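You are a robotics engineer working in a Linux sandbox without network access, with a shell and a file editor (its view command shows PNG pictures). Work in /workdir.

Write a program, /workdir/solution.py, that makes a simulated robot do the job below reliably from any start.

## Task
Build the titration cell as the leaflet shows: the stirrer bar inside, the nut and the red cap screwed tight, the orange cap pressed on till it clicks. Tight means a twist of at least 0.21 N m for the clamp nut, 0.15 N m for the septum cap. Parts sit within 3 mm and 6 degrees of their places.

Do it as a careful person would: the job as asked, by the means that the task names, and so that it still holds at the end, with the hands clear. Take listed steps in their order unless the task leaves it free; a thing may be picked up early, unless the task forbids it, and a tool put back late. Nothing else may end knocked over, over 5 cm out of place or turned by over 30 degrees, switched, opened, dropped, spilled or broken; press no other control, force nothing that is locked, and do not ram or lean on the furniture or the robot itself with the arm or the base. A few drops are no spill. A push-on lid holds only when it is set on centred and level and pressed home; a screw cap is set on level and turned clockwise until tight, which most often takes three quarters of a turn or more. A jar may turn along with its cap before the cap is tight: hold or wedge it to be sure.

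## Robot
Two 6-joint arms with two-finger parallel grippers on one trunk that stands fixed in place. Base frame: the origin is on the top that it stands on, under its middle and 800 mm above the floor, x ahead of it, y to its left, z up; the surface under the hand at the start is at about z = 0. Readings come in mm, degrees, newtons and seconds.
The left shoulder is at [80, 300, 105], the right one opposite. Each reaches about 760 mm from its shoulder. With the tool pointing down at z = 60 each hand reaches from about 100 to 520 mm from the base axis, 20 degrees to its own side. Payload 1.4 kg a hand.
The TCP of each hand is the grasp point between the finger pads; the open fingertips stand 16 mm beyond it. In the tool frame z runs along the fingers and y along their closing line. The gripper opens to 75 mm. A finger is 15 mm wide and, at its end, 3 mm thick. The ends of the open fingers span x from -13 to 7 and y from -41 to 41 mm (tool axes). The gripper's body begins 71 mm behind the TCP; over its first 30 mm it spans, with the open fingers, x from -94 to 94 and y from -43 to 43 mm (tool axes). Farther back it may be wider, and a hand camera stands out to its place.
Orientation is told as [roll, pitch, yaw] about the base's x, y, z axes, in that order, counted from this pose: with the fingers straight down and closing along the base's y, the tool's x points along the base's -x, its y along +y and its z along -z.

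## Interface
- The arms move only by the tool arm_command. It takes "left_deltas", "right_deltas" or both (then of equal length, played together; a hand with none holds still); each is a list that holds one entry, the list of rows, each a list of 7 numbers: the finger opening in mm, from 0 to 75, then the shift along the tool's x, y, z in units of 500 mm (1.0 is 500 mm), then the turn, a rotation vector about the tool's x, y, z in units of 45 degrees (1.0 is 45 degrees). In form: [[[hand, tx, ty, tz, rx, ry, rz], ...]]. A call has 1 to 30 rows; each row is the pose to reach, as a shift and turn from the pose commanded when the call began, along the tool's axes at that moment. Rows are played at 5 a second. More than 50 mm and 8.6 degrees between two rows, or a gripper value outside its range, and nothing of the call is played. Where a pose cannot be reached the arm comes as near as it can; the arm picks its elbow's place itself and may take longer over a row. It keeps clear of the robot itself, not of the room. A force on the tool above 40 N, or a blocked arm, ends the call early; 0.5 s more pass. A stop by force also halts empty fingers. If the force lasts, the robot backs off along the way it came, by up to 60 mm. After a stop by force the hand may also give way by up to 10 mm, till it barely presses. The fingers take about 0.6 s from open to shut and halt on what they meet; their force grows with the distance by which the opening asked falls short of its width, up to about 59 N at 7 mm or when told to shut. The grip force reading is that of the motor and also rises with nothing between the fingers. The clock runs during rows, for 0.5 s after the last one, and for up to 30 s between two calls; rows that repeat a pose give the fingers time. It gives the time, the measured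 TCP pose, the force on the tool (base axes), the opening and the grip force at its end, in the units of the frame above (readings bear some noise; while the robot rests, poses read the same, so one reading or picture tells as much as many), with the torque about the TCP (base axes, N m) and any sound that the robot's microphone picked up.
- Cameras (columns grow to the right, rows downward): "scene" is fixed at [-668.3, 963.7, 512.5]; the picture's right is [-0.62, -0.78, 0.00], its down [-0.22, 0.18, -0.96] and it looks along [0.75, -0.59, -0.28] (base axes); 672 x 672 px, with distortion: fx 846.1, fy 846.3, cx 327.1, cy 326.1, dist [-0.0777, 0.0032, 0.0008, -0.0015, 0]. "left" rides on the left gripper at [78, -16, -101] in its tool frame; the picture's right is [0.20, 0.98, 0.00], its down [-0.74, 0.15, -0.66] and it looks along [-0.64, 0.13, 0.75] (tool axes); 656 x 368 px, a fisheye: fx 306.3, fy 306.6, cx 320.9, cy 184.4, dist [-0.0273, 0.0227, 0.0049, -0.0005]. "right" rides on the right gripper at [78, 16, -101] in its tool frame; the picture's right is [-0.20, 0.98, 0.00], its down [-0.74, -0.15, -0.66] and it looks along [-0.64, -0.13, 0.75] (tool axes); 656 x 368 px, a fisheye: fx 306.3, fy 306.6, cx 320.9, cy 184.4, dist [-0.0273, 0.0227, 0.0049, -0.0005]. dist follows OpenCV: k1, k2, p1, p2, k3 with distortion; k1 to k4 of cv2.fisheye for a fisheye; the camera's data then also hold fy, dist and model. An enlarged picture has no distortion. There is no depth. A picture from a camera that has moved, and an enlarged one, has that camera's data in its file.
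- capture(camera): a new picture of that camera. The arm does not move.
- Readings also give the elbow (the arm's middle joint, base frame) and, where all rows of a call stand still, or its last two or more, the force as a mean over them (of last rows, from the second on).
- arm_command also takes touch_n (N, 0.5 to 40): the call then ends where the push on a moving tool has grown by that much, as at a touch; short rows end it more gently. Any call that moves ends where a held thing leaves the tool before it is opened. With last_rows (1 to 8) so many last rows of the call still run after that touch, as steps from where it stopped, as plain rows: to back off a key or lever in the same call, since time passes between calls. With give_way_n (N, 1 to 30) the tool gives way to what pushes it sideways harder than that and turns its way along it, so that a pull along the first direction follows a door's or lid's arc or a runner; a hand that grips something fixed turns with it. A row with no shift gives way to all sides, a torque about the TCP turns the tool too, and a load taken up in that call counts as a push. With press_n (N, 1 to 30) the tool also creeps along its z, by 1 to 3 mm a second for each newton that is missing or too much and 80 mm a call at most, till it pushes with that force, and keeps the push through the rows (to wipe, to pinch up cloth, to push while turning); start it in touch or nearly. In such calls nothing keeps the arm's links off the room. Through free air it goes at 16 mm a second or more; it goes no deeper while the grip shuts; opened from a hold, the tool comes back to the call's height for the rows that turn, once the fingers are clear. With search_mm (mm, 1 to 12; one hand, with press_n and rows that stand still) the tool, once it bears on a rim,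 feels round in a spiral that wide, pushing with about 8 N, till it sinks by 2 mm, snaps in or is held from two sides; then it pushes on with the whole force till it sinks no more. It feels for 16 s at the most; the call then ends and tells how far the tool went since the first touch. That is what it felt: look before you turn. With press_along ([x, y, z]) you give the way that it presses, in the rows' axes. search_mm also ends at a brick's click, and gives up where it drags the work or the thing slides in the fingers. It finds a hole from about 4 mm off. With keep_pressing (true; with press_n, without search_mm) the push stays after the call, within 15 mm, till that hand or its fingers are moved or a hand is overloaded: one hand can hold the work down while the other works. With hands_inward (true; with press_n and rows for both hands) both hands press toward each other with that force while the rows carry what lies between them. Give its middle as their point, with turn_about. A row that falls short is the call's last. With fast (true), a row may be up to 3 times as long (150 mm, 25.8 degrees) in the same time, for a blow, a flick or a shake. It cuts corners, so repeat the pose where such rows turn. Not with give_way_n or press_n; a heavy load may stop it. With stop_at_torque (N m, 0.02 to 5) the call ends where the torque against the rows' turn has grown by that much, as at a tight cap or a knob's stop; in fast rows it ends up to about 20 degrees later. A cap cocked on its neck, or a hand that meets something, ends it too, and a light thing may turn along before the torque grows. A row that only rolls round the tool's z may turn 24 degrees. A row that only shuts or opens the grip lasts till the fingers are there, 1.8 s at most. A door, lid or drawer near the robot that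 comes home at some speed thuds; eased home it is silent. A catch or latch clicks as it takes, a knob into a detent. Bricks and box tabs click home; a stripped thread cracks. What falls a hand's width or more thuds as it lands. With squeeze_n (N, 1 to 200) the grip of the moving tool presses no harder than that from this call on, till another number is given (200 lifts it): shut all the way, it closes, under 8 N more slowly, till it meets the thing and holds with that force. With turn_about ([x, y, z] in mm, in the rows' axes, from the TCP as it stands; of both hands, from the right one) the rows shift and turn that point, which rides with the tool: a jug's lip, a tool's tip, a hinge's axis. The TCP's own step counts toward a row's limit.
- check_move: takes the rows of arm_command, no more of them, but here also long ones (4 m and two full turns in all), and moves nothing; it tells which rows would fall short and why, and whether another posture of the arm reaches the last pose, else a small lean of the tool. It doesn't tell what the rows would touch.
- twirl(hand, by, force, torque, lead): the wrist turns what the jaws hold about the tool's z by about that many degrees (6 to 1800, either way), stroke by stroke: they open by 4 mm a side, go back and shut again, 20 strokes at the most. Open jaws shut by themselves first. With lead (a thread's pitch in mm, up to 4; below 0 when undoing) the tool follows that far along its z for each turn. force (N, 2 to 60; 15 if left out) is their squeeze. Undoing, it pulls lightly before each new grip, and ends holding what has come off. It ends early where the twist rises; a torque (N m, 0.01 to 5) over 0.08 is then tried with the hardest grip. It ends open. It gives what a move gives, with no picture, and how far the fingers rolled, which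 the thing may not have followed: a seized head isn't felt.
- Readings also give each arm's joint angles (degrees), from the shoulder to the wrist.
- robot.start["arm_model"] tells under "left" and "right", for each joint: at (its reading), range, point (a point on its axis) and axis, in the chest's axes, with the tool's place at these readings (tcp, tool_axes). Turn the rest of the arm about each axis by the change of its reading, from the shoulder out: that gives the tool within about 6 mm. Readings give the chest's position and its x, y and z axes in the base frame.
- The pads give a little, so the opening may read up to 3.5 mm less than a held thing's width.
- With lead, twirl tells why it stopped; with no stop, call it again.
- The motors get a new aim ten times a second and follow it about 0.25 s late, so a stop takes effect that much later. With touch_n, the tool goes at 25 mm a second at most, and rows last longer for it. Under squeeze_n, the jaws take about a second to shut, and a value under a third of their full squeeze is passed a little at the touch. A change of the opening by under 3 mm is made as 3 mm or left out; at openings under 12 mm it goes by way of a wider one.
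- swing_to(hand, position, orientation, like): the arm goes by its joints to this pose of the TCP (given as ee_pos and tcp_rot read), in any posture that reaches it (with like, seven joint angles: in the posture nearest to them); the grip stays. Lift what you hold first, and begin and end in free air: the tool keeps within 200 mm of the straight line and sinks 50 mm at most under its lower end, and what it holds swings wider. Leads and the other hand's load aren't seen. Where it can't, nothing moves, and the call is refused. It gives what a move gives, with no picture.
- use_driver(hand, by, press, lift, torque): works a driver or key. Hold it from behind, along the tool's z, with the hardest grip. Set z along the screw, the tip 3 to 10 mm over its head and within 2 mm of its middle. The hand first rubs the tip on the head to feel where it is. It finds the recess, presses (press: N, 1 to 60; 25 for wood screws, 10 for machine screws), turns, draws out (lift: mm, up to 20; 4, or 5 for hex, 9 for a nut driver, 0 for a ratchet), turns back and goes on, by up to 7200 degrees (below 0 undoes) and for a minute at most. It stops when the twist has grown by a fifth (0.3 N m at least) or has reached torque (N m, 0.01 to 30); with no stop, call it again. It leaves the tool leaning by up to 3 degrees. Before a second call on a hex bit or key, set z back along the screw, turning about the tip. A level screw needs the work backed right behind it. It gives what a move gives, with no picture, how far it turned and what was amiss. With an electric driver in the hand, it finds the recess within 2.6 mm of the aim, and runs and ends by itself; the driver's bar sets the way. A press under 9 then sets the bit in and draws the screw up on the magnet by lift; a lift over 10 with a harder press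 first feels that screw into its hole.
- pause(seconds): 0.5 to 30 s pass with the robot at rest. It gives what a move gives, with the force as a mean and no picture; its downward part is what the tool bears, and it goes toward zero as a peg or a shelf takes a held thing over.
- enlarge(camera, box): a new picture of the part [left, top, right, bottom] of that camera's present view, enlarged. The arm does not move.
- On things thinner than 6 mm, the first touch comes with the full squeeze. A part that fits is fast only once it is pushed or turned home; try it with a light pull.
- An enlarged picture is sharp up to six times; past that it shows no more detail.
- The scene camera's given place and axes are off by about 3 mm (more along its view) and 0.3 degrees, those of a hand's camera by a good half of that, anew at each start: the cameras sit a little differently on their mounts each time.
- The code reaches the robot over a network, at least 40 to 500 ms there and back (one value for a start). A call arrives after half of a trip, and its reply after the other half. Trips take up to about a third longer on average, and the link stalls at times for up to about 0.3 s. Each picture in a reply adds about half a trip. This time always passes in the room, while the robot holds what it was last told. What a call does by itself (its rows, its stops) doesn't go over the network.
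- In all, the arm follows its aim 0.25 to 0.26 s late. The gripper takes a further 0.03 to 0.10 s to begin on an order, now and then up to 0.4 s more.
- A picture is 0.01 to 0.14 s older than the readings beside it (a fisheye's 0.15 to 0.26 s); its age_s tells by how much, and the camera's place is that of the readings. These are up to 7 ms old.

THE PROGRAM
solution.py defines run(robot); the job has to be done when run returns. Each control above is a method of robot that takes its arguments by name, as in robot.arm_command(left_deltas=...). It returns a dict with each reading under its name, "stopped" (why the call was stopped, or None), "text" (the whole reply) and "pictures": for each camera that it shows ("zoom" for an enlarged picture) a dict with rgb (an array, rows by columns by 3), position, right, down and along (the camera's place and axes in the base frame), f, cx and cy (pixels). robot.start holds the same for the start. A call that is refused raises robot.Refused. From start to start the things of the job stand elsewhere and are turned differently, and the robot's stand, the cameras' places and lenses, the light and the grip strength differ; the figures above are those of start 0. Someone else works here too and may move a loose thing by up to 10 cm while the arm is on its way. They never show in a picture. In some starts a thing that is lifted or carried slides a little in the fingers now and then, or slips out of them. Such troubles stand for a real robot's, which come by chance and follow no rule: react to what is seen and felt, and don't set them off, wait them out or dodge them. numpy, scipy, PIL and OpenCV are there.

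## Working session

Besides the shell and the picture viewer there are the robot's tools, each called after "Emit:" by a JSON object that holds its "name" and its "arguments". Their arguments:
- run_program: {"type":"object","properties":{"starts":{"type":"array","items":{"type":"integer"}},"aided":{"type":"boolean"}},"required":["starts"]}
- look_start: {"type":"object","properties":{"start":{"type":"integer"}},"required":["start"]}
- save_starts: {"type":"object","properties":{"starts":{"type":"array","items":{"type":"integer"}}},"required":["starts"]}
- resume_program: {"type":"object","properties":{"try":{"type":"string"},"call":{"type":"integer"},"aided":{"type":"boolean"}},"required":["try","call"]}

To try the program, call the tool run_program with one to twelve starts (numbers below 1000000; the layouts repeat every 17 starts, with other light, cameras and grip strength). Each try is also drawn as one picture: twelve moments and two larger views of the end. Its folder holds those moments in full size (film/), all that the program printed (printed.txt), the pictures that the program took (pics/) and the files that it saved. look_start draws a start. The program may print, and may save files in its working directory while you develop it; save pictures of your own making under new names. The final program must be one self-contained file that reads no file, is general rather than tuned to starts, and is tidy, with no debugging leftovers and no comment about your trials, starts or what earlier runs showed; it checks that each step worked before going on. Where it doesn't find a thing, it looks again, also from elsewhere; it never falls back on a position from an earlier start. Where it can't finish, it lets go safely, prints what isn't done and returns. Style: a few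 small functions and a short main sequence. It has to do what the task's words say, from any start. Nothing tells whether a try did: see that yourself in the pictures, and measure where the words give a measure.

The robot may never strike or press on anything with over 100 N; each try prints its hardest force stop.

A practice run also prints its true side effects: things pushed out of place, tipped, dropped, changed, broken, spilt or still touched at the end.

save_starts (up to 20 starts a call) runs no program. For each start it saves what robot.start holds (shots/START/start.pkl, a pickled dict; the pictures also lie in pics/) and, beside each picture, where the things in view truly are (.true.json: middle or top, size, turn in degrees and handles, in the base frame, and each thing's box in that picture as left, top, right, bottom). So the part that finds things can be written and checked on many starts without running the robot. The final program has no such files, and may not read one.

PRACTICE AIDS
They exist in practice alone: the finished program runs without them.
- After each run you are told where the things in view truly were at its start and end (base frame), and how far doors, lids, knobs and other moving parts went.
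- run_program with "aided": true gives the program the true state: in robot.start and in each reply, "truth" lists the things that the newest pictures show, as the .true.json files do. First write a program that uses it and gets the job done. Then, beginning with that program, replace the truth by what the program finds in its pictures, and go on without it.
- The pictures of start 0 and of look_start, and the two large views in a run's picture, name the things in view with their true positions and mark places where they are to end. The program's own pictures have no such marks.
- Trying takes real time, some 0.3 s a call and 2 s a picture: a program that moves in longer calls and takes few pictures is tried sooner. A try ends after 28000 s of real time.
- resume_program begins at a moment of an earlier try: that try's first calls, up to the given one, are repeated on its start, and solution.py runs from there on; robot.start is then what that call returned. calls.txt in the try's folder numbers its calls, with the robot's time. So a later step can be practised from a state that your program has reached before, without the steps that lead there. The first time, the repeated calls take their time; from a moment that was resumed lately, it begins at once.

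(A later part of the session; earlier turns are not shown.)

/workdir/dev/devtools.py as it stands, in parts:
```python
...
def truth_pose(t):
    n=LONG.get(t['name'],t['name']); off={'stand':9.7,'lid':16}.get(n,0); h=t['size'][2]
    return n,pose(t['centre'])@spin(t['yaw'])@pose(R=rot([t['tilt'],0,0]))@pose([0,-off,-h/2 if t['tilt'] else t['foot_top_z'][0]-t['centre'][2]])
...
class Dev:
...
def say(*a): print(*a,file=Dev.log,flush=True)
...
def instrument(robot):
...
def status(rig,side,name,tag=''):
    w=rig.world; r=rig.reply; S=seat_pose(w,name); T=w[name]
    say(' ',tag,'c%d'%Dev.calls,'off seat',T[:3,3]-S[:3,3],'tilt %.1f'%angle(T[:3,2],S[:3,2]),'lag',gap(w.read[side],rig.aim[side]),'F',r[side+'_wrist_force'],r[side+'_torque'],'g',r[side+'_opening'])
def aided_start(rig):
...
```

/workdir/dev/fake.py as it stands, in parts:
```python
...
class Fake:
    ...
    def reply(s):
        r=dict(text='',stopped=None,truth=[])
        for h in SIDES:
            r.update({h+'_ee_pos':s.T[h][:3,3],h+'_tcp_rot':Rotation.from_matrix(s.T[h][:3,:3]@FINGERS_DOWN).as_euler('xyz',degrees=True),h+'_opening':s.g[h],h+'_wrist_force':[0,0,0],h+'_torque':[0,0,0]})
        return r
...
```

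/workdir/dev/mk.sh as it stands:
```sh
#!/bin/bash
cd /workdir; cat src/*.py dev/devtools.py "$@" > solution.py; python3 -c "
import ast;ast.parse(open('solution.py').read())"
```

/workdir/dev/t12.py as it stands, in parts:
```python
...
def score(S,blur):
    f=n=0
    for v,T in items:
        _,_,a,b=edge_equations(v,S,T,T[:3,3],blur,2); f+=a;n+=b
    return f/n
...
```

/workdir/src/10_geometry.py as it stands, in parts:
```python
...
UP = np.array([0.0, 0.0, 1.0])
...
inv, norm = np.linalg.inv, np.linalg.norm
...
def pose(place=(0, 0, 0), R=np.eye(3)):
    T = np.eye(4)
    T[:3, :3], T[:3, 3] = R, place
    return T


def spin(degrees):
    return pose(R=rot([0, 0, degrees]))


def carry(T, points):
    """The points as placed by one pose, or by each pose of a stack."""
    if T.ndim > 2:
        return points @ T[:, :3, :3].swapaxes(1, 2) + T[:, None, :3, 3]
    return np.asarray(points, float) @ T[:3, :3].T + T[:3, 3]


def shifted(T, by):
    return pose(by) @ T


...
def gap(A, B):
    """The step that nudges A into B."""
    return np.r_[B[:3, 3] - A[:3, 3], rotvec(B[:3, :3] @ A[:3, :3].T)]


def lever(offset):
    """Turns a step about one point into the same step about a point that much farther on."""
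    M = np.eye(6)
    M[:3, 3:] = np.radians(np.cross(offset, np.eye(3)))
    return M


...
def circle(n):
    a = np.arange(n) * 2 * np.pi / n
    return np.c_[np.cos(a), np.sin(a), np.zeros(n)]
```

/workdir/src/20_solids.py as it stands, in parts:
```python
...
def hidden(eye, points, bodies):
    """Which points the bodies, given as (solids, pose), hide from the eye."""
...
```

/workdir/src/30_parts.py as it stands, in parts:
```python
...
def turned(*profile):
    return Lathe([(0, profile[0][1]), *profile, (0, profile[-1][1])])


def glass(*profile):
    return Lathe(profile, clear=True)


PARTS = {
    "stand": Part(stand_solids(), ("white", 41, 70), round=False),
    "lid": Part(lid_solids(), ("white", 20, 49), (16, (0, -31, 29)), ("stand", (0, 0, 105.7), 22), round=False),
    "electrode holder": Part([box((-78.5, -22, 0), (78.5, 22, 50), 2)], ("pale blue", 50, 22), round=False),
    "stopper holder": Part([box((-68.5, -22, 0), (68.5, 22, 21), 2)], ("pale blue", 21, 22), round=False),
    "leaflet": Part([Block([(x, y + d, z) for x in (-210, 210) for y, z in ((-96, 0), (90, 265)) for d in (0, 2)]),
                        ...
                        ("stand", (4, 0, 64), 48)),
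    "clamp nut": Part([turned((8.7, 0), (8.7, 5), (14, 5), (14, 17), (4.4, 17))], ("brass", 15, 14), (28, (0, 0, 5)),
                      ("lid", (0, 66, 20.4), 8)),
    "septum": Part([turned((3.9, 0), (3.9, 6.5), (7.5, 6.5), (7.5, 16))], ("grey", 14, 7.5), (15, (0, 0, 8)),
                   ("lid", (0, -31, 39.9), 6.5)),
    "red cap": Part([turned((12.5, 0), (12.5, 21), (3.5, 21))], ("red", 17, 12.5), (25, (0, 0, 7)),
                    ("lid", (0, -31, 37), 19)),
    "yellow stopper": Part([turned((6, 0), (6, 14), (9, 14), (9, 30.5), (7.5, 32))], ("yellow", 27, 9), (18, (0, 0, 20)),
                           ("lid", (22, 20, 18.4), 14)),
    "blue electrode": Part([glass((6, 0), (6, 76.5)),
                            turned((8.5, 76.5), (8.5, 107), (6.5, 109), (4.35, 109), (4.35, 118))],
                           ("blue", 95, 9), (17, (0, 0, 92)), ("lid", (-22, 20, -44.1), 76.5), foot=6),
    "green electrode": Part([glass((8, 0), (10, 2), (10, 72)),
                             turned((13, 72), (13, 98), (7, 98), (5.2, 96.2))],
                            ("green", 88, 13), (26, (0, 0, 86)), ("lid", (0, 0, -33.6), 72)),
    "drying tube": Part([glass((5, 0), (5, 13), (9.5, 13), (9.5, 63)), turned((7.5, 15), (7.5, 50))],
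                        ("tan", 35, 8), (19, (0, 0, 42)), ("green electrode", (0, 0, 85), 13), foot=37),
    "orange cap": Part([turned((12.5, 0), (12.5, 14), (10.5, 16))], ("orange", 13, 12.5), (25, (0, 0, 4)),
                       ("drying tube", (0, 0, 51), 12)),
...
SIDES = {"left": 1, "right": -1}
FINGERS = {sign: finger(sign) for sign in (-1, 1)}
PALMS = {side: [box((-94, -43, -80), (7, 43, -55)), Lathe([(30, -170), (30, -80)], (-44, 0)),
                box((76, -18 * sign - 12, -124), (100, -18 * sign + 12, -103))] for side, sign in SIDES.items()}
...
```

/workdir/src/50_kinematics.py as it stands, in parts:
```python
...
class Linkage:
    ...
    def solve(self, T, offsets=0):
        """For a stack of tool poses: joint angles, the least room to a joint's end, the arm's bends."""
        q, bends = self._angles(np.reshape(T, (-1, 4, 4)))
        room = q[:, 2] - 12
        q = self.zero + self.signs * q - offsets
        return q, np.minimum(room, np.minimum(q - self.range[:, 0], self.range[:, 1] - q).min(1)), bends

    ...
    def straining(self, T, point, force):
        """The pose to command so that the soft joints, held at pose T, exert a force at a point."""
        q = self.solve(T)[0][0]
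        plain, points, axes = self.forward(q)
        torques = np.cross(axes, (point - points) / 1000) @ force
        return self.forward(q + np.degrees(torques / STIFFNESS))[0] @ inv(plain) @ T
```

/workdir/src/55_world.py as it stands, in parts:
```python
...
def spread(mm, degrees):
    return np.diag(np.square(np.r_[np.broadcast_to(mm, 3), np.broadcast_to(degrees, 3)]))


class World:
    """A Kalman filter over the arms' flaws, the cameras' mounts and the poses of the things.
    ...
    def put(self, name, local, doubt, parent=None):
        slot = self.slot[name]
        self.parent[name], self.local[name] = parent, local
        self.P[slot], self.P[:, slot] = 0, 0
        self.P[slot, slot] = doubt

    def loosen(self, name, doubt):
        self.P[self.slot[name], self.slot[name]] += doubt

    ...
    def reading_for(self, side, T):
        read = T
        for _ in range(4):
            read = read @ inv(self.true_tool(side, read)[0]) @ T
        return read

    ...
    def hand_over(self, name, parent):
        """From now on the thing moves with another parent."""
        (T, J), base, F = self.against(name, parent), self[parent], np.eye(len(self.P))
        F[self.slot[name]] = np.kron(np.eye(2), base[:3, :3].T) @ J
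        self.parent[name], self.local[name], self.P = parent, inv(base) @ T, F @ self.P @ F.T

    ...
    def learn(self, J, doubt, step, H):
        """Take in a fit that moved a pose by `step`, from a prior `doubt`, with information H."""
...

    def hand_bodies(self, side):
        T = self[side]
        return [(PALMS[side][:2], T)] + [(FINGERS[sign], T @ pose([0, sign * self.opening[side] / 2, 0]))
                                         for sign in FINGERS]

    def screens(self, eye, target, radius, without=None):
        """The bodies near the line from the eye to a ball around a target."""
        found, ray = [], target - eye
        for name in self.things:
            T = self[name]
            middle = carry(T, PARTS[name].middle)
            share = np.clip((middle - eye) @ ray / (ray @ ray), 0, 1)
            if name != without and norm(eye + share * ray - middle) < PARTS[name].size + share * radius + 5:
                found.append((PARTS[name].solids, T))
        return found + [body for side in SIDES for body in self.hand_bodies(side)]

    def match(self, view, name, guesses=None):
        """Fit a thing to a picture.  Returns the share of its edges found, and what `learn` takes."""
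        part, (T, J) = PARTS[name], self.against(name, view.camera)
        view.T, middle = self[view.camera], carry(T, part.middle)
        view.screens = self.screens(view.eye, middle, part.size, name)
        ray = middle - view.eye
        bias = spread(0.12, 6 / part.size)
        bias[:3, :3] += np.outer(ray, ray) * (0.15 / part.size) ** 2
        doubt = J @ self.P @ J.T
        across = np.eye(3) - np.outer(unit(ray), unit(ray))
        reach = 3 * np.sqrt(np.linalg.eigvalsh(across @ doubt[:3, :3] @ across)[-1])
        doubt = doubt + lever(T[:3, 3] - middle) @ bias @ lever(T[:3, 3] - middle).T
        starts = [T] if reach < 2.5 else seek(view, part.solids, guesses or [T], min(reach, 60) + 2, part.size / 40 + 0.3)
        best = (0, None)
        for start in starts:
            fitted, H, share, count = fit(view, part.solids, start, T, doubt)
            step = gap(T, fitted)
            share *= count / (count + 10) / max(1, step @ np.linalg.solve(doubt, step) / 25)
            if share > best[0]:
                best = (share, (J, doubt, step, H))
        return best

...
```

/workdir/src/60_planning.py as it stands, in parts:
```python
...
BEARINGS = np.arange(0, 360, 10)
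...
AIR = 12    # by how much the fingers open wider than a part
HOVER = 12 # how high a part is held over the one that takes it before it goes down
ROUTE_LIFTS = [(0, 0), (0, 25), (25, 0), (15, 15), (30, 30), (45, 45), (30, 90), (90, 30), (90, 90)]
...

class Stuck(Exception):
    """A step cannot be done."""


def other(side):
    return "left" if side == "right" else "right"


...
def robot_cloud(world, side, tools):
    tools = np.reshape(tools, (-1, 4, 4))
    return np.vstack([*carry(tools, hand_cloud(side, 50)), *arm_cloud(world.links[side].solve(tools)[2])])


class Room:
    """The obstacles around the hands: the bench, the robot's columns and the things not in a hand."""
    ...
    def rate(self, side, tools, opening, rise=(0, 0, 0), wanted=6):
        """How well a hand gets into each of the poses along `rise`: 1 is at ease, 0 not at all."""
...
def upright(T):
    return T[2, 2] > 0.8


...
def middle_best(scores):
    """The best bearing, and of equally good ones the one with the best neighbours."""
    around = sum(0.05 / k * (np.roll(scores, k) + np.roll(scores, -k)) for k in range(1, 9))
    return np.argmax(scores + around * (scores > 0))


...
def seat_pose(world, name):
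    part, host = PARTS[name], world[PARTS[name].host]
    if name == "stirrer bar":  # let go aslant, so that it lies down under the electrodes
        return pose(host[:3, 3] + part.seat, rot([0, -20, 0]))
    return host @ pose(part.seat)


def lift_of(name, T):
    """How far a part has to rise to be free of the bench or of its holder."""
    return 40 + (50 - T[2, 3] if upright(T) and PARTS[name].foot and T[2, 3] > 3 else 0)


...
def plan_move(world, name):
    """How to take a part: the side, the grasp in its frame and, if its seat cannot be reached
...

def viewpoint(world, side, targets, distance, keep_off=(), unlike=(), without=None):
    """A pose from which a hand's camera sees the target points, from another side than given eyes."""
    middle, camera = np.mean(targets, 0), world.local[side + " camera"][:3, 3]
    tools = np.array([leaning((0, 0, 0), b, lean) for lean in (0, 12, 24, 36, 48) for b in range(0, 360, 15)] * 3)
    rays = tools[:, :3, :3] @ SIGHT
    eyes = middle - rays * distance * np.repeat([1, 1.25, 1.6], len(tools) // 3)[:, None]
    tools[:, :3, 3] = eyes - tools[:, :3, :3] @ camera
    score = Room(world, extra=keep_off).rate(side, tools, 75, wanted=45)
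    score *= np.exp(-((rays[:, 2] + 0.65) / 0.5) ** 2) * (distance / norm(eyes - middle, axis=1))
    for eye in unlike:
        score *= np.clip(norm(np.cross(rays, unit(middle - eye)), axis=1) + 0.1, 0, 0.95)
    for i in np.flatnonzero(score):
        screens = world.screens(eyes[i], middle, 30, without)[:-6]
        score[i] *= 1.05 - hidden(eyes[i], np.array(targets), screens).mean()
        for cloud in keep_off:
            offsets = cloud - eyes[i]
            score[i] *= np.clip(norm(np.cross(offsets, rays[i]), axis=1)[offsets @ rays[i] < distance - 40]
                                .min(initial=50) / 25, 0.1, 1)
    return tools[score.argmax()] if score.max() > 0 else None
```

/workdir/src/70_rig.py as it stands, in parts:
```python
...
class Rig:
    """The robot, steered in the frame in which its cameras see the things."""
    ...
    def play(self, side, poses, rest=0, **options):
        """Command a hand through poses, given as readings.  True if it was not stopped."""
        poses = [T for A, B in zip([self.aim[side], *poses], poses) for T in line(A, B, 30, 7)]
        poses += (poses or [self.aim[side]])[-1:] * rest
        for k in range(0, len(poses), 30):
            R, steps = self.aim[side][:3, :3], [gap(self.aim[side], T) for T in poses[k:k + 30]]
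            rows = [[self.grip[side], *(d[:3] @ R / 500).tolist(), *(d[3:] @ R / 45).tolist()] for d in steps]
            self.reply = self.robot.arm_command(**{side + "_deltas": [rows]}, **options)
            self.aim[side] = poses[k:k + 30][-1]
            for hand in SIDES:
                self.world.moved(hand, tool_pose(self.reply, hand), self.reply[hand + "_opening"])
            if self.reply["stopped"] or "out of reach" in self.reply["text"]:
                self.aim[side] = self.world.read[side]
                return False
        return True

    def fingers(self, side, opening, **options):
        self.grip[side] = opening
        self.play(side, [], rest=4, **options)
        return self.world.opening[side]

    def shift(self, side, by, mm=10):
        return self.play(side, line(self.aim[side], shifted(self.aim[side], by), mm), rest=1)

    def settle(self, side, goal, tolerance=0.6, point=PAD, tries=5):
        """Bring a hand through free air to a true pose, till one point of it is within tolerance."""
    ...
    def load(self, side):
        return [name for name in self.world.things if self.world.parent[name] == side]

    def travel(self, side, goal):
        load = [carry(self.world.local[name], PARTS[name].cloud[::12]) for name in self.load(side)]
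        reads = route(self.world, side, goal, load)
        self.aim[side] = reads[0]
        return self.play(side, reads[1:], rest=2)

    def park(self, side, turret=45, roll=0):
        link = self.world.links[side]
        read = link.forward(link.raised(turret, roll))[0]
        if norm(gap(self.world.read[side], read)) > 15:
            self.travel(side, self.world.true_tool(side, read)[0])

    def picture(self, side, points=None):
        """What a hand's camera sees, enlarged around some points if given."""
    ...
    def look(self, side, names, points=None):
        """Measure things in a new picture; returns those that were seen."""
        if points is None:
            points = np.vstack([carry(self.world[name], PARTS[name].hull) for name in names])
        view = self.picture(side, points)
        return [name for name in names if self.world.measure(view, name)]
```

```bash
cd /workdir; python3 - <<'EOF'
import re
def sub(f,a,b):
    s=open(f).read(); assert a in s,(f,a); open(f,'w').write(s.replace(a,b))
f='src/30_parts.py'
sub(f,'turned((8.7, 0), (8.7, 5), (14, 5), (14, 17), (4.4, 17))','turned((9, 0), (9, 5.2), (14, 5.2), (14, 16.6), (13.6, 17), (4.45, 17))')
sub(f,'turned((3.9, 0), (3.9, 6.5), (7.5, 6.5), (7.5, 16))','turned((3.2, 0), (4, 0.7), (4, 6.1), (7.5, 6.1), (7.5, 15.2), (6.7, 16))')
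sub(f,'("lid", (0, -31, 39.9), 6.5)','("lid", (0, -31, 40.3), 6)')
sub(f,'turned((12.5, 0), (12.5, 21), (3.5, 21))','turned((12.5, 0), (12.45, 20.5), (12, 21), (3.45, 21))')
sub(f,'turned((6, 0), (6, 14), (9, 14), (9, 30.5), (7.5, 32))','turned((5.2, 0), (6, 0.8), (6, 14.1), (9, 14.1), (9, 30.5), (7.5, 32))')
sub(f,'(4.35, 109), (4.35, 118)','(4.5, 109), (4.5, 118)')
sub(f,'glass((8, 0), (10, 2), (10, 72))','glass((9, 0), (10, 1.2), (10, 72))')
sub(f,'(13, 98), (7, 98), (5.2, 96.2)','(13, 98), (7.5, 98), (5.5, 96.8)')
sub(f,'turned((7.5, 15), (7.5, 50))','turned((7.65, 15.7), (7.65, 50.4))')
f='src/55_world.py'
sub(f,'(0.15 / part.size) ** 2','((0.25 if part.round else 0.15) / part.size) ** 2')
sub(f,'''    def hand_bodies(self, side):
        T = self[side]
        return [(PALMS[side][:2], T)] + [(FINGERS[sign], T @ pose([0, sign * self.opening[side] / 2, 0]))
                                         for sign in FINGERS]
''','''    def constrain(self, name, rows, misses, tolerances):
        """Take in that a thing's own pose has to change by `misses` along the given rows."""
        J, rows = np.eye(len(self.P))[self.slot[name]], rows / np.array(tolerances)[:, None]
        doubt, H = J @ self.P @ J.T, rows.T @ rows
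        self.learn(J, doubt, np.linalg.solve(inv(doubt) + H, rows.T @ np.divide(misses, tolerances)), H)

    def hand_bodies(self, side, T):
        return [(PALMS[side][:2], T)] + [(FINGERS[sign], T @ pose([0, sign * self.opening[side] / 2, 0]))
                                         for sign in FINGERS]
''')
sub(f,'''        return found + [body for side in SIDES for body in self.hand_bodies(side)]
''','''        return found
''')
sub(f,'''        view.screens = self.screens(view.eye, middle, part.size, name)
''','''        view.screens = self.screens(view.eye, middle, part.size, name)
        view.screens += [body for side in SIDES for body in self.hand_bodies(side, self[side])]
''')
f='src/60_planning.py'
sub(f,'def viewpoint(world, side, targets, distance, keep_off=(), unlike=(), without=None):','def viewpoint(world, side, targets, distance, keep_off=(), unlike=(), without=None, bodies=()):')
sub(f,'''        screens = world.screens(eyes[i], middle, 30, without)[:-6]
        score[i] *= 1.05 - hidden(eyes[i], np.array(targets), screens).mean()
        for cloud in keep_off:
            offsets = cloud - eyes[i]
            score[i] *= np.clip(norm(np.cross(offsets, rays[i]), axis=1)[offsets @ rays[i] < distance - 40]
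                                .min(initial=50) / 25, 0.1, 1)
''','''        screens = world.screens(eyes[i], middle, 30, without) + list(bodies)
        score[i] *= (1.05 - hidden(eyes[i], np.array(targets), screens).mean()) ** 2
        for cloud in keep_off:
            offsets = cloud - eyes[i]
            nearer = offsets @ rays[i] < norm(middle - eyes[i]) - 70
            score[i] *= np.clip(norm(np.cross(offsets[nearer], rays[i]), axis=1).min(initial=50) / 25, 0.1, 1)
''')
sub(f,'wanted=45)','wanted=55)')
sub(f,'''class Stuck(Exception):
    """A step cannot be done."""
''','''class Mishap(Exception):
    """A step went wrong and may be tried anew."""


class Stuck(Exception):
    """A step cannot be done."""
''')
sub(f,'HOVER = 12 #','HOVER = 12  #')
f='src/70_rig.py'
sub(f,'''            if self.reply["stopped"] or''','''            self.check_hold(side)
            if self.reply["stopped"] or''')
sub(f,'''    def fingers(self''','''    def check_hold(self, side):
        for name in self.load(side):
            if self.world.opening[side] < PARTS[name].width - 6:
                self.world.hand_over(name, None)
                raise Mishap(f"the {name} slipped out of the fingers")

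    def fingers(self''')
EOF
cat > src/80_skills.py <<'EOF'


# ---------------------------------------------------------------- taking and placing

def take(rig, name):
    """Pick a part up.  Returns the hand, and a stopover if the part needs one."""
    world, part = rig.world, PARTS[name]
    side, held, stopover = plan_move(world, name)
    lift = UP * lift_of(name, world[name])
    rig.park(other(side))
    rig.grip[side] = part.width + AIR
    rig.travel(side, shifted(world[name] @ held, lift))
    for height in (lift, UP * 14, UP * 0):
        rig.settle(side, shifted(world[name] @ held, height), 1.0)
        if name not in rig.look(side, [name]) and height is lift:
            raise Mishap(f"the {name} is not where it was")
    rig.settle(side, world[name] @ held, 0.7)
    clasp(rig, side, name)
    rig.shift(side, lift, 5)
    rig.look(side, [name])
    return side, stopover


def at_grip(world, name, mm, degrees):
    """The doubt of a held part that may have shifted, and turned about the spot where it is held."""
    arm = lever(-world.local[name][:3, :3] @ PARTS[name].tips)
    return arm @ spread(mm, degrees) @ arm.T


def clasp(rig, side, name):
    """Shut the fingers on a part: they draw it into their middle plane, and it moves with them."""
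    world, part = rig.world, PARTS[name]
    if abs(rig.fingers(side, 0) - part.width + 1.5) > 4:
        raise Mishap(f"the fingers missed the {name}")
    world.hand_over(name, side)
    world.loosen(name, at_grip(world, name, (0.3, 3, 0.3), (3, 1, 3)))
    axis, grip = world.local[name][:3, 2], carry(world.local[name], part.tips)
    rows = np.array([[0, 1, 0, 0, 0, 0], [0, 0, 0, *np.cross(axis, [0, 1, 0])]]) @ lever(grip - world.local[name][:3, 3])
    world.constrain(name, rows, [-grip[1], -np.degrees(axis[1])], [0.15, 0.4])


def allow_slip(world, name, amount=1.0):
    """Allow for a held part having slid down or swung between the fingers."""
    down = np.r_[world[world.parent[name]][2, :3] * [1, 0, 1], 0, 0, 0]
    world.loosen(name, amount ** 2 * (np.outer(down, down) + at_grip(world, name, (0.25, 0.03, 0.25), (0.1, 1.5, 0.1))))


def holding_spin(world, side, name, T, height):
    """The spin of a part's pose that suits the hand that holds it."""
    part = PARTS[name]
    spins = np.array([spin(b) for b in (BEARINGS if part.round and upright(T) else [0])])
    scores = Room(world).rate(side, T @ spins @ inv(world.local[name]), part.width + AIR, UP * height)
    return spins[middle_best(scores)]


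def post_watcher(rig, side, name, tool):
    """Put the free hand where its camera sees a held part's foot from another side than the working one."""
    world, part = rig.world, PARTS[name]
    eye = carry(tool, world.local[side + " camera"][:3, 3])
    foot = tool @ world.local[name]
    targets = np.vstack([carry(foot, circle(6) * part.width / 2 + UP * z) for z in (-4, 2, 8, 14)])
    tools = np.array([shifted(tool, UP * z) for z in (-part.travel, 0, 40)])
    keep_off = [robot_cloud(world, side, tools), robot_cloud(world, side, world[side])]
    goal = viewpoint(world, other(side), targets, 230, keep_off, [eye], name, world.hand_bodies(side, tool))
    return goal is not None and rig.travel(other(side), goal)


def hosts(name):
    return hosts(PARTS[name].host) + [PARTS[name].host] if PARTS[name].host else []


def look_at_seat(rig, hands, name):
    """Measure a part and what takes it; True if any camera saw the part."""
    world, part = rig.world, PARTS[name]
    mouth = seat_pose(world, name)[:3, 3] + UP * part.travel
    around = np.vstack([carry(world[name], part.hull), mouth + circle(8) * 45 - UP * 20])
    return any([name in rig.look(hand, hosts(name)[-2:] + [name], around) for hand in hands])


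def bring(rig, side, name):
    """Hold a part just over its seat.  Returns the hands that watch it."""
    world, part = rig.world, PARTS[name]
    turn = holding_spin(world, side, name, seat_pose(world, name), part.travel + HOVER)

    def over(height):
        return shifted(seat_pose(world, name) @ turn @ inv(world.local[name]), UP * (part.travel + height))

    hands = [side, other(side)][:1 + post_watcher(rig, side, name, over(4))]
    rig.travel(side, over(HOVER))
    allow_slip(world, name)
    for height in (HOVER, 4, 4):
        rig.settle(side, over(height), 0.5, world.local[name][:3, 3])
        look_at_seat(rig, hands, name)
    rig.settle(side, over(3), 0.4, world.local[name][:3, 3])
    return hands


def height_over_seat(world, name):
    return (world[name] - seat_pose(world, name))[2, 3]


def press(rig, side, point, force, rest=3):
    """Push straight down at a point with a force, and ease off again."""
    start, read = rig.aim[side], rig.world.read[side]
    ramp = [start @ inv(read) @ rig.world.links[side].straining(read, point, -UP * f)
            for f in np.linspace(0, force, int(force / 2) + 2)]
    rig.play(side, ramp[1:], rest=rest)
    rig.play(side, ramp[-2::-1], rest=1)


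def lower(rig, side, name):
    """Let a part slide down into its seat; returns how far over it it came to rest."""
    world, behind = rig.world, 0
    while behind < 5:
        before = height_over_seat(world, name)
        step = min(max(before, 0) + 3, 7 if before > PARTS[name].travel - 5 else 20)
        rig.shift(side, -UP * step, 1.5)
        behind += step - (before - height_over_seat(world, name))
        if name == "stirrer bar" and before < 20:
            break
    return height_over_seat(world, name), behind


def let_go(rig, side, name, parent, height=40):
    rig.world.hand_over(name, parent)
    rig.world.loosen(name, spread(1, 1.5))
    rig.fingers(side, PARTS[name].width + AIR)
    rig.shift(side, UP * height, 5)


def about(point, degrees):
    return pose(point) @ spin(degrees) @ pose(-point)


def stroke_range(world, side, name):
    """How far the hand can swing clockwise and back about a part's axis, in degrees."""
    room, axis = Room(world, [name]), seat_pose(world, name)[:3, 3]
    steps = np.arange(1, 25) * 5
    free = [room.rate(side, np.array([about(axis, way * a) @ world[side] for a in steps]), PARTS[name].width + AIR)
            for way in (-1, 1)]
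    return [5 * int(np.cumprod(scores > 0.25).sum()) for scores in free]


def swing_hand(rig, side, axis, degrees, step, **options):
    world, count = rig.world, int(abs(degrees) / step) + 1
    offset = rig.aim[side] @ inv(world.reading_for(side, world[side]))
    path = [offset @ world.reading_for(side, about(axis, degrees * (k + 1) / count) @ world[side]) for k in range(count)]
    return rig.play(side, path, rest=3, **options)
EOF
cat > dev/main10.py <<'EOF'
def twist(rig,side,axis):
    r=rig.reply; return r[side+'_torque'][2]+np.cross((rig.world[side][:3,3]-axis)/1000,r[side+'_wrist_force'])[2]
def screw_test(rig,side,name,limit):
    w=rig.world; total=0; axis=seat_pose(w,name)[:3,3]; rig.park(other(side))
    start=w[side]; cw,ccw=stroke_range(w,side,name); say('range',cw,ccw); ccw=min(ccw,55); cw=min(cw,110-ccw); at=0
    for stroke in range(14):
        offset=shifted(np.eye(4),-UP*4)
        while at>-cw:
            t=twist(rig,side,axis); step=12 if t<0.16 else 1.5 if t>0.25 else 3
            a=w[side]; path=[offset@w.reading_for(side,about(axis,at-step*k/4)@start) for k in (1,2,3,4)]; at-=step
            if not 'bias' in locals() or bias is None: bias=rig.aim[side]@inv(w.read[side]) if stroke else shifted(rig.aim[side]@inv(w.read[side]),UP*3)
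            rig.play(side,[bias@T for T in path],rest=3); total+=gap(a,w[side])[5]
            status(rig,side,name,'turn %.1f tw %.2f'%(total,twist(rig,side,axis)))
            if twist(rig,side,axis)>limit or 'crack' in rig.reply['text']:
                rig.play(side,[shifted(bias@w.read[side],-UP*2)],rest=2); status(rig,side,name,'relaxed'); return
        bias=None; w.hand_over(name,'lid'); w.loosen(name,spread(.4,.5)); rig.fingers(side,PARTS[name].width+AIR); rig.shift(side,UP*3)
        rig.aim[side]=w.read[side]; swing_hand(rig,side,axis,ccw-at,6); at=ccw
        look_at_seat(rig,[side],name); axis=seat_pose(w,name)[:3,3]
        rig.settle(side,about(axis,at)@start,0.7); status(rig,side,name,'regrip'); clasp(rig,side,name)
def refind(rig,name):
    w=rig.world; at=w[name][:3,3]*[1,1,0]
    for side in SIDES:
        for n in rig.load(side): w.hand_over(n,None)
        rig.grip[side]=40; rig.shift(side,UP*40); rig.park(side)
    for side in SIDES:
        for p in [(10,60),(-40,90),(-60,110),(-20,-90),(10,-110)]:
            rig.park(side,*p); rig.picture(side)
            if name in Dev.truth:
                say('truth',Dev.truth[name]); n,T=truth_pose(Dev.truth[name]); w.put(n,T,spread(1,1)); rig.park(side); return upright(T)
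        rig.park(side)
def run(robot):
    rig=Rig(instrument(robot)); w=rig.world
    aided_start(rig); strip=abs(w['stand'][0,3]-286)<5
    for name in ['lid','clamp nut','septum','red cap','yellow stopper','blue electrode','green electrode','drying tube','orange cap']:
      for attempt in range(3):
        say('==',name)
        try:
            if name not in w.things: w.put(name,pose([300,0,0]),spread(1,1)); raise Mishap('unknown')
            side,stop=take(rig,name); say(side,stop,'held',w.local[name][:3,3],w.local[name][:3,2],rig.reply[side+'_opening'])
            hands=bring(rig,side,name); status(rig,side,name,'over')
            left,behind=lower(rig,side,name); status(rig,side,name,'down')
            rig.shift(side,UP*(behind-3),1.5); status(rig,side,name,'eased')
            allow_slip(w,name); look_at_seat(rig,hands,name); status(rig,side,name,'seen')
            if name in('clamp nut','red cap'): screw_test(rig,side,name,1.0 if strip else 0.42 if name=='clamp nut' else 0.32)
            elif name!='lid':
                for f in (5,10,15,20,26,32) if name=='orange cap' else (5,10,20):
                    press(rig,side,w[name][:3,3],f); status(rig,side,name,'pressed %d'%f)
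            let_go(rig,side,name,PARTS[name].host,35)
            look_at_seat(rig,list(SIDES),name); status(rig,side,name,'end'); say('truth',Dev.truth.get(name)); break
        except Mishap as e:
            say('MISHAP',e)
            if not refind(rig,name): break
        except Stuck as e: say('STUCK',e); break
EOF
sed -i "s/'F',r\[side+'_wrist_force'\],r\[side+'_torque'\],'g'/'F',r[side+'_wrist_force'],r[side+'_torque'],'q4 %.0f'%r[side+'_joint angles'][4] if side+'_joint angles' in r else '','g'/" dev/devtools.py
cat > dev/t18.py <<'EOF'
exec(open('/workdir/dev/fake.py').read())
exec(open(sys.argv[1]).read())
os.chdir('/tmp'); f=Fake(int(sys.argv[2])); World.measure=lambda s,v,n: True
_t=take
def take(rig,name): f.width=PARTS[name].width-1.5; t=time.time(); r=_t(rig,name); print(name,r,time.time()-t); return r
def lower(rig,side,name): rig.shift(side,-UP*(PARTS[name].travel+3)); return 0,3
run(f)
EOF
time python3 dev/t18.py /workdir/dev/main10.py 12 2>&1 | tail -20; grep -E 'range|STUCK|MISH' /tmp/log.txt
```

```text
lid ('left', None) 3.7938265800476074
clamp nut ('left', None) 3.8403773307800293
septum ('right', None) 5.273688793182373
red cap ('left', None) 4.412071228027344
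yellow stopper ('right', None) 4.248061656951904
blue electrode ('right', None) 4.634295701980591
green electrode ('right', None) 2.3730223178863525
drying tube ('right', None) 5.14778470993042
orange cap ('left', None) 3.3011574745178223
range 80 80
range 70 65
== orange cap
real	1m0.117s
user	1m6.345s
sys	0m0.231s
```

```bash
cd /workdir; dev/mk.sh dev/main10.py
```

```text
(no output)
```

Emit:
{"name": "run_program", "arguments": {"starts": [6,12,1], "aided": true}}

```text
start 6: the program ran to its end; ended at 1839 s after 1086 calls; force stops 1, the hardest at 40 N; side effects: none; picture: runs/015_start6/film.png
truly, at the start (base frame, mm): titration stand middle [353.0, -87.0, 67.0], turned -166.0 degrees; cell lid middle [339.0, 112.0, 24.0], turned -162.0 degrees; stirrer bar middle [187.0, -424.0, 15.0], turned -121.0 degrees; septum middle [170.0, -372.0, 8.0], turned 27.0 degrees; yellow stopper middle [290.0, -260.0, 16.0], turned 104.0 degrees; blue indicator electrode middle [478.0, -353.0, 65.0], turned -96.0 degrees; green generator electrode middle [311.0, -493.0, 49.0], turned 23.0 degrees; drying tube middle [472.0, -409.0, 69.0], turned -96.0 degrees; clamp nut middle [192.0, -93.0, 9.0], turned -179.0 degrees; septum cap middle [437.0, 162.0, 11.0], turned -22.0 degrees; drying tube cap middle [195.0, 69.0, 8.0], turned -97.0 degrees; leaflet middle [581.0, 155.0, 133.0], turned -89.0 degrees; stopper holder middle [260.0, -390.0, 11.0], turned -90.0 degrees; electrode holder middle [478.0, -353.0, 25.0], turned -96.0 degrees
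truly, at the end (base frame, mm): titration stand middle [354.0, -88.0, 67.0], turned -166.0 degrees; cell lid middle [355.0, -93.0, 129.0], turned -166.0 degrees; stirrer bar middle [187.0, -424.0, 15.0], turned -121.0 degrees; yellow stopper middle [335.0, -102.0, 140.0], turned 154.0 degrees; blue indicator electrode middle [378.0, -92.0, 121.0], turned -55.0 degrees; green generator electrode middle [349.0, -208.0, 12.0], turned 144.0 degrees; drying tube middle [295.0, -272.0, 9.0], turned -88.0 degrees; clamp nut middle [368.0, -142.0, 138.0], turned 63.0 degrees; septum cap middle [344.0, -48.0, 155.0], turned -15.0 degrees; drying tube cap middle [309.0, -253.0, 13.0], turned 161.0 degrees; stopper holder middle [260.0, -390.0, 11.0], turned -90.0 degrees; electrode holder middle [478.0, -353.0, 25.0], turned -96.0 degrees; leaflet middle [581.0, 155.0, 133.0], turned -89.0 degrees

start 12: the program ran to its end; ended at 1220 s after 731 calls; force stops 0; side effects: none; picture: runs/015_start12/film.png
truly, at the start (base frame, mm): titration stand middle [286.0, 29.0, 67.0], turned -44.0 degrees; cell lid middle [318.0, 304.0, 24.0], turned 124.0 degrees; stirrer bar middle [461.0, -25.0, 15.0], turned -77.0 degrees; septum middle [320.0, -211.0, 8.0], turned 17.0 degrees; yellow stopper middle [511.0, -164.0, 16.0], turned 140.0 degrees; blue indicator electrode middle [372.0, -182.0, 65.0], turned -87.0 degrees; green generator electrode middle [457.0, -276.0, 49.0], turned 105.0 degrees; drying tube middle [375.0, -238.0, 69.0], turned -87.0 degrees; clamp nut middle [435.0, 300.0, 9.0], turned 108.0 degrees; septum cap middle [131.0, 81.0, 11.0], turned 111.0 degrees; drying tube cap middle [448.0, -87.0, 8.0], turned 14.0 degrees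; electrode holder middle [372.0, -182.0, 25.0], turned -87.0 degrees; leaflet middle [579.0, 350.0, 133.0], turned -90.0 degrees; stopper holder middle [260.0, -190.0, 11.0], turned -90.0 degrees
truly, at the end (base frame, mm): titration stand middle [286.0, 29.0, 67.0], turned -44.0 degrees; cell lid middle [131.0, -150.0, 15.0], turned -27.0 degrees; stirrer bar middle [461.0, -25.0, 15.0], turned -77.0 degrees; septum middle [275.0, 37.0, 54.0], turned 67.0 degrees; yellow stopper middle [295.0, 16.0, 55.0], turned 167.0 degrees; blue indicator electrode middle [269.0, 48.0, 102.0], turned -140.0 degrees; green generator electrode middle [262.0, 31.0, 101.0], turned 169.0 degrees; drying tube middle [271.0, 9.0, 85.0], turned -60.0 degrees; clamp nut middle [325.0, 69.0, 142.0], turned 25.0 degrees; septum cap middle [265.0, 16.0, 58.0], turned -157.0 degrees; drying tube cap middle [448.0, -87.0, 8.0], turned 14.0 degrees; stopper holder middle [260.0, -190.0, 11.0], turned -90.0 degrees; electrode holder middle [372.0, -182.0, 25.0], turned -87.0 degrees; leaflet middle [579.0, 350.0, 133.0], turned -90.0 degrees

start 1: the program ran to its end; ended at 1694 s after 991 calls; force stops 0; side effects: none; picture: runs/015_start1/film.png
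truly, at the start (base frame, mm): titration stand middle [173.0, -11.0, 67.0], turned 117.0 degrees; cell lid middle [331.0, 177.0, 24.0], turned -115.0 degrees; stirrer bar middle [301.0, -155.0, 15.0], turned -35.0 degrees; septum middle [438.0, -400.0, 8.0], turned -64.0 degrees; yellow stopper middle [545.0, -362.0, 16.0], turned -105.0 degrees; blue indicator electrode middle [391.0, -239.0, 65.0], turned -75.0 degrees; green generator electrode middle [519.0, -276.0, 49.0], turned 161.0 degrees; drying tube middle [406.0, -293.0, 69.0], turned -75.0 degrees; clamp nut middle [449.0, 243.0, 9.0], turned -92.0 degrees; septum cap middle [280.0, 390.0, 11.0], turned 50.0 degrees; drying tube cap middle [291.0, 294.0, 8.0], turned -4.0 degrees; electrode holder middle [391.0, -239.0, 25.0], turned -75.0 degrees; stopper holder middle [260.0, -290.0, 11.0], turned -90.0 degrees; leaflet middle [583.0, 218.0, 133.0], turned -90.0 degrees
truly, at the end (base frame, mm): titration stand middle [172.0, -11.0, 67.0], turned 117.0 degrees; cell lid middle [167.0, -14.0, 129.0], turned 117.0 degrees; stirrer bar middle [301.0, -155.0, 15.0], turned -35.0 degrees; yellow stopper middle [154.0, 4.0, 140.0], turned 2.0 degrees; blue indicator electrode middle [173.0, -35.0, 121.0], turned -18.0 degrees; green generator electrode middle [182.0, -7.0, 121.0], turned -128.0 degrees; drying tube middle [70.0, 145.0, 10.0], turned -20.0 degrees; clamp nut middle [123.0, -36.0, 142.0], turned 115.0 degrees; septum cap middle [209.0, 7.0, 155.0], turned -104.0 degrees; drying tube cap middle [401.0, -100.0, 13.0], turned 13.0 degrees; stopper holder middle [260.0, -290.0, 11.0], turned -90.0 degrees; electrode holder middle [391.0, -239.0, 25.0], turned -75.0 degrees
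```

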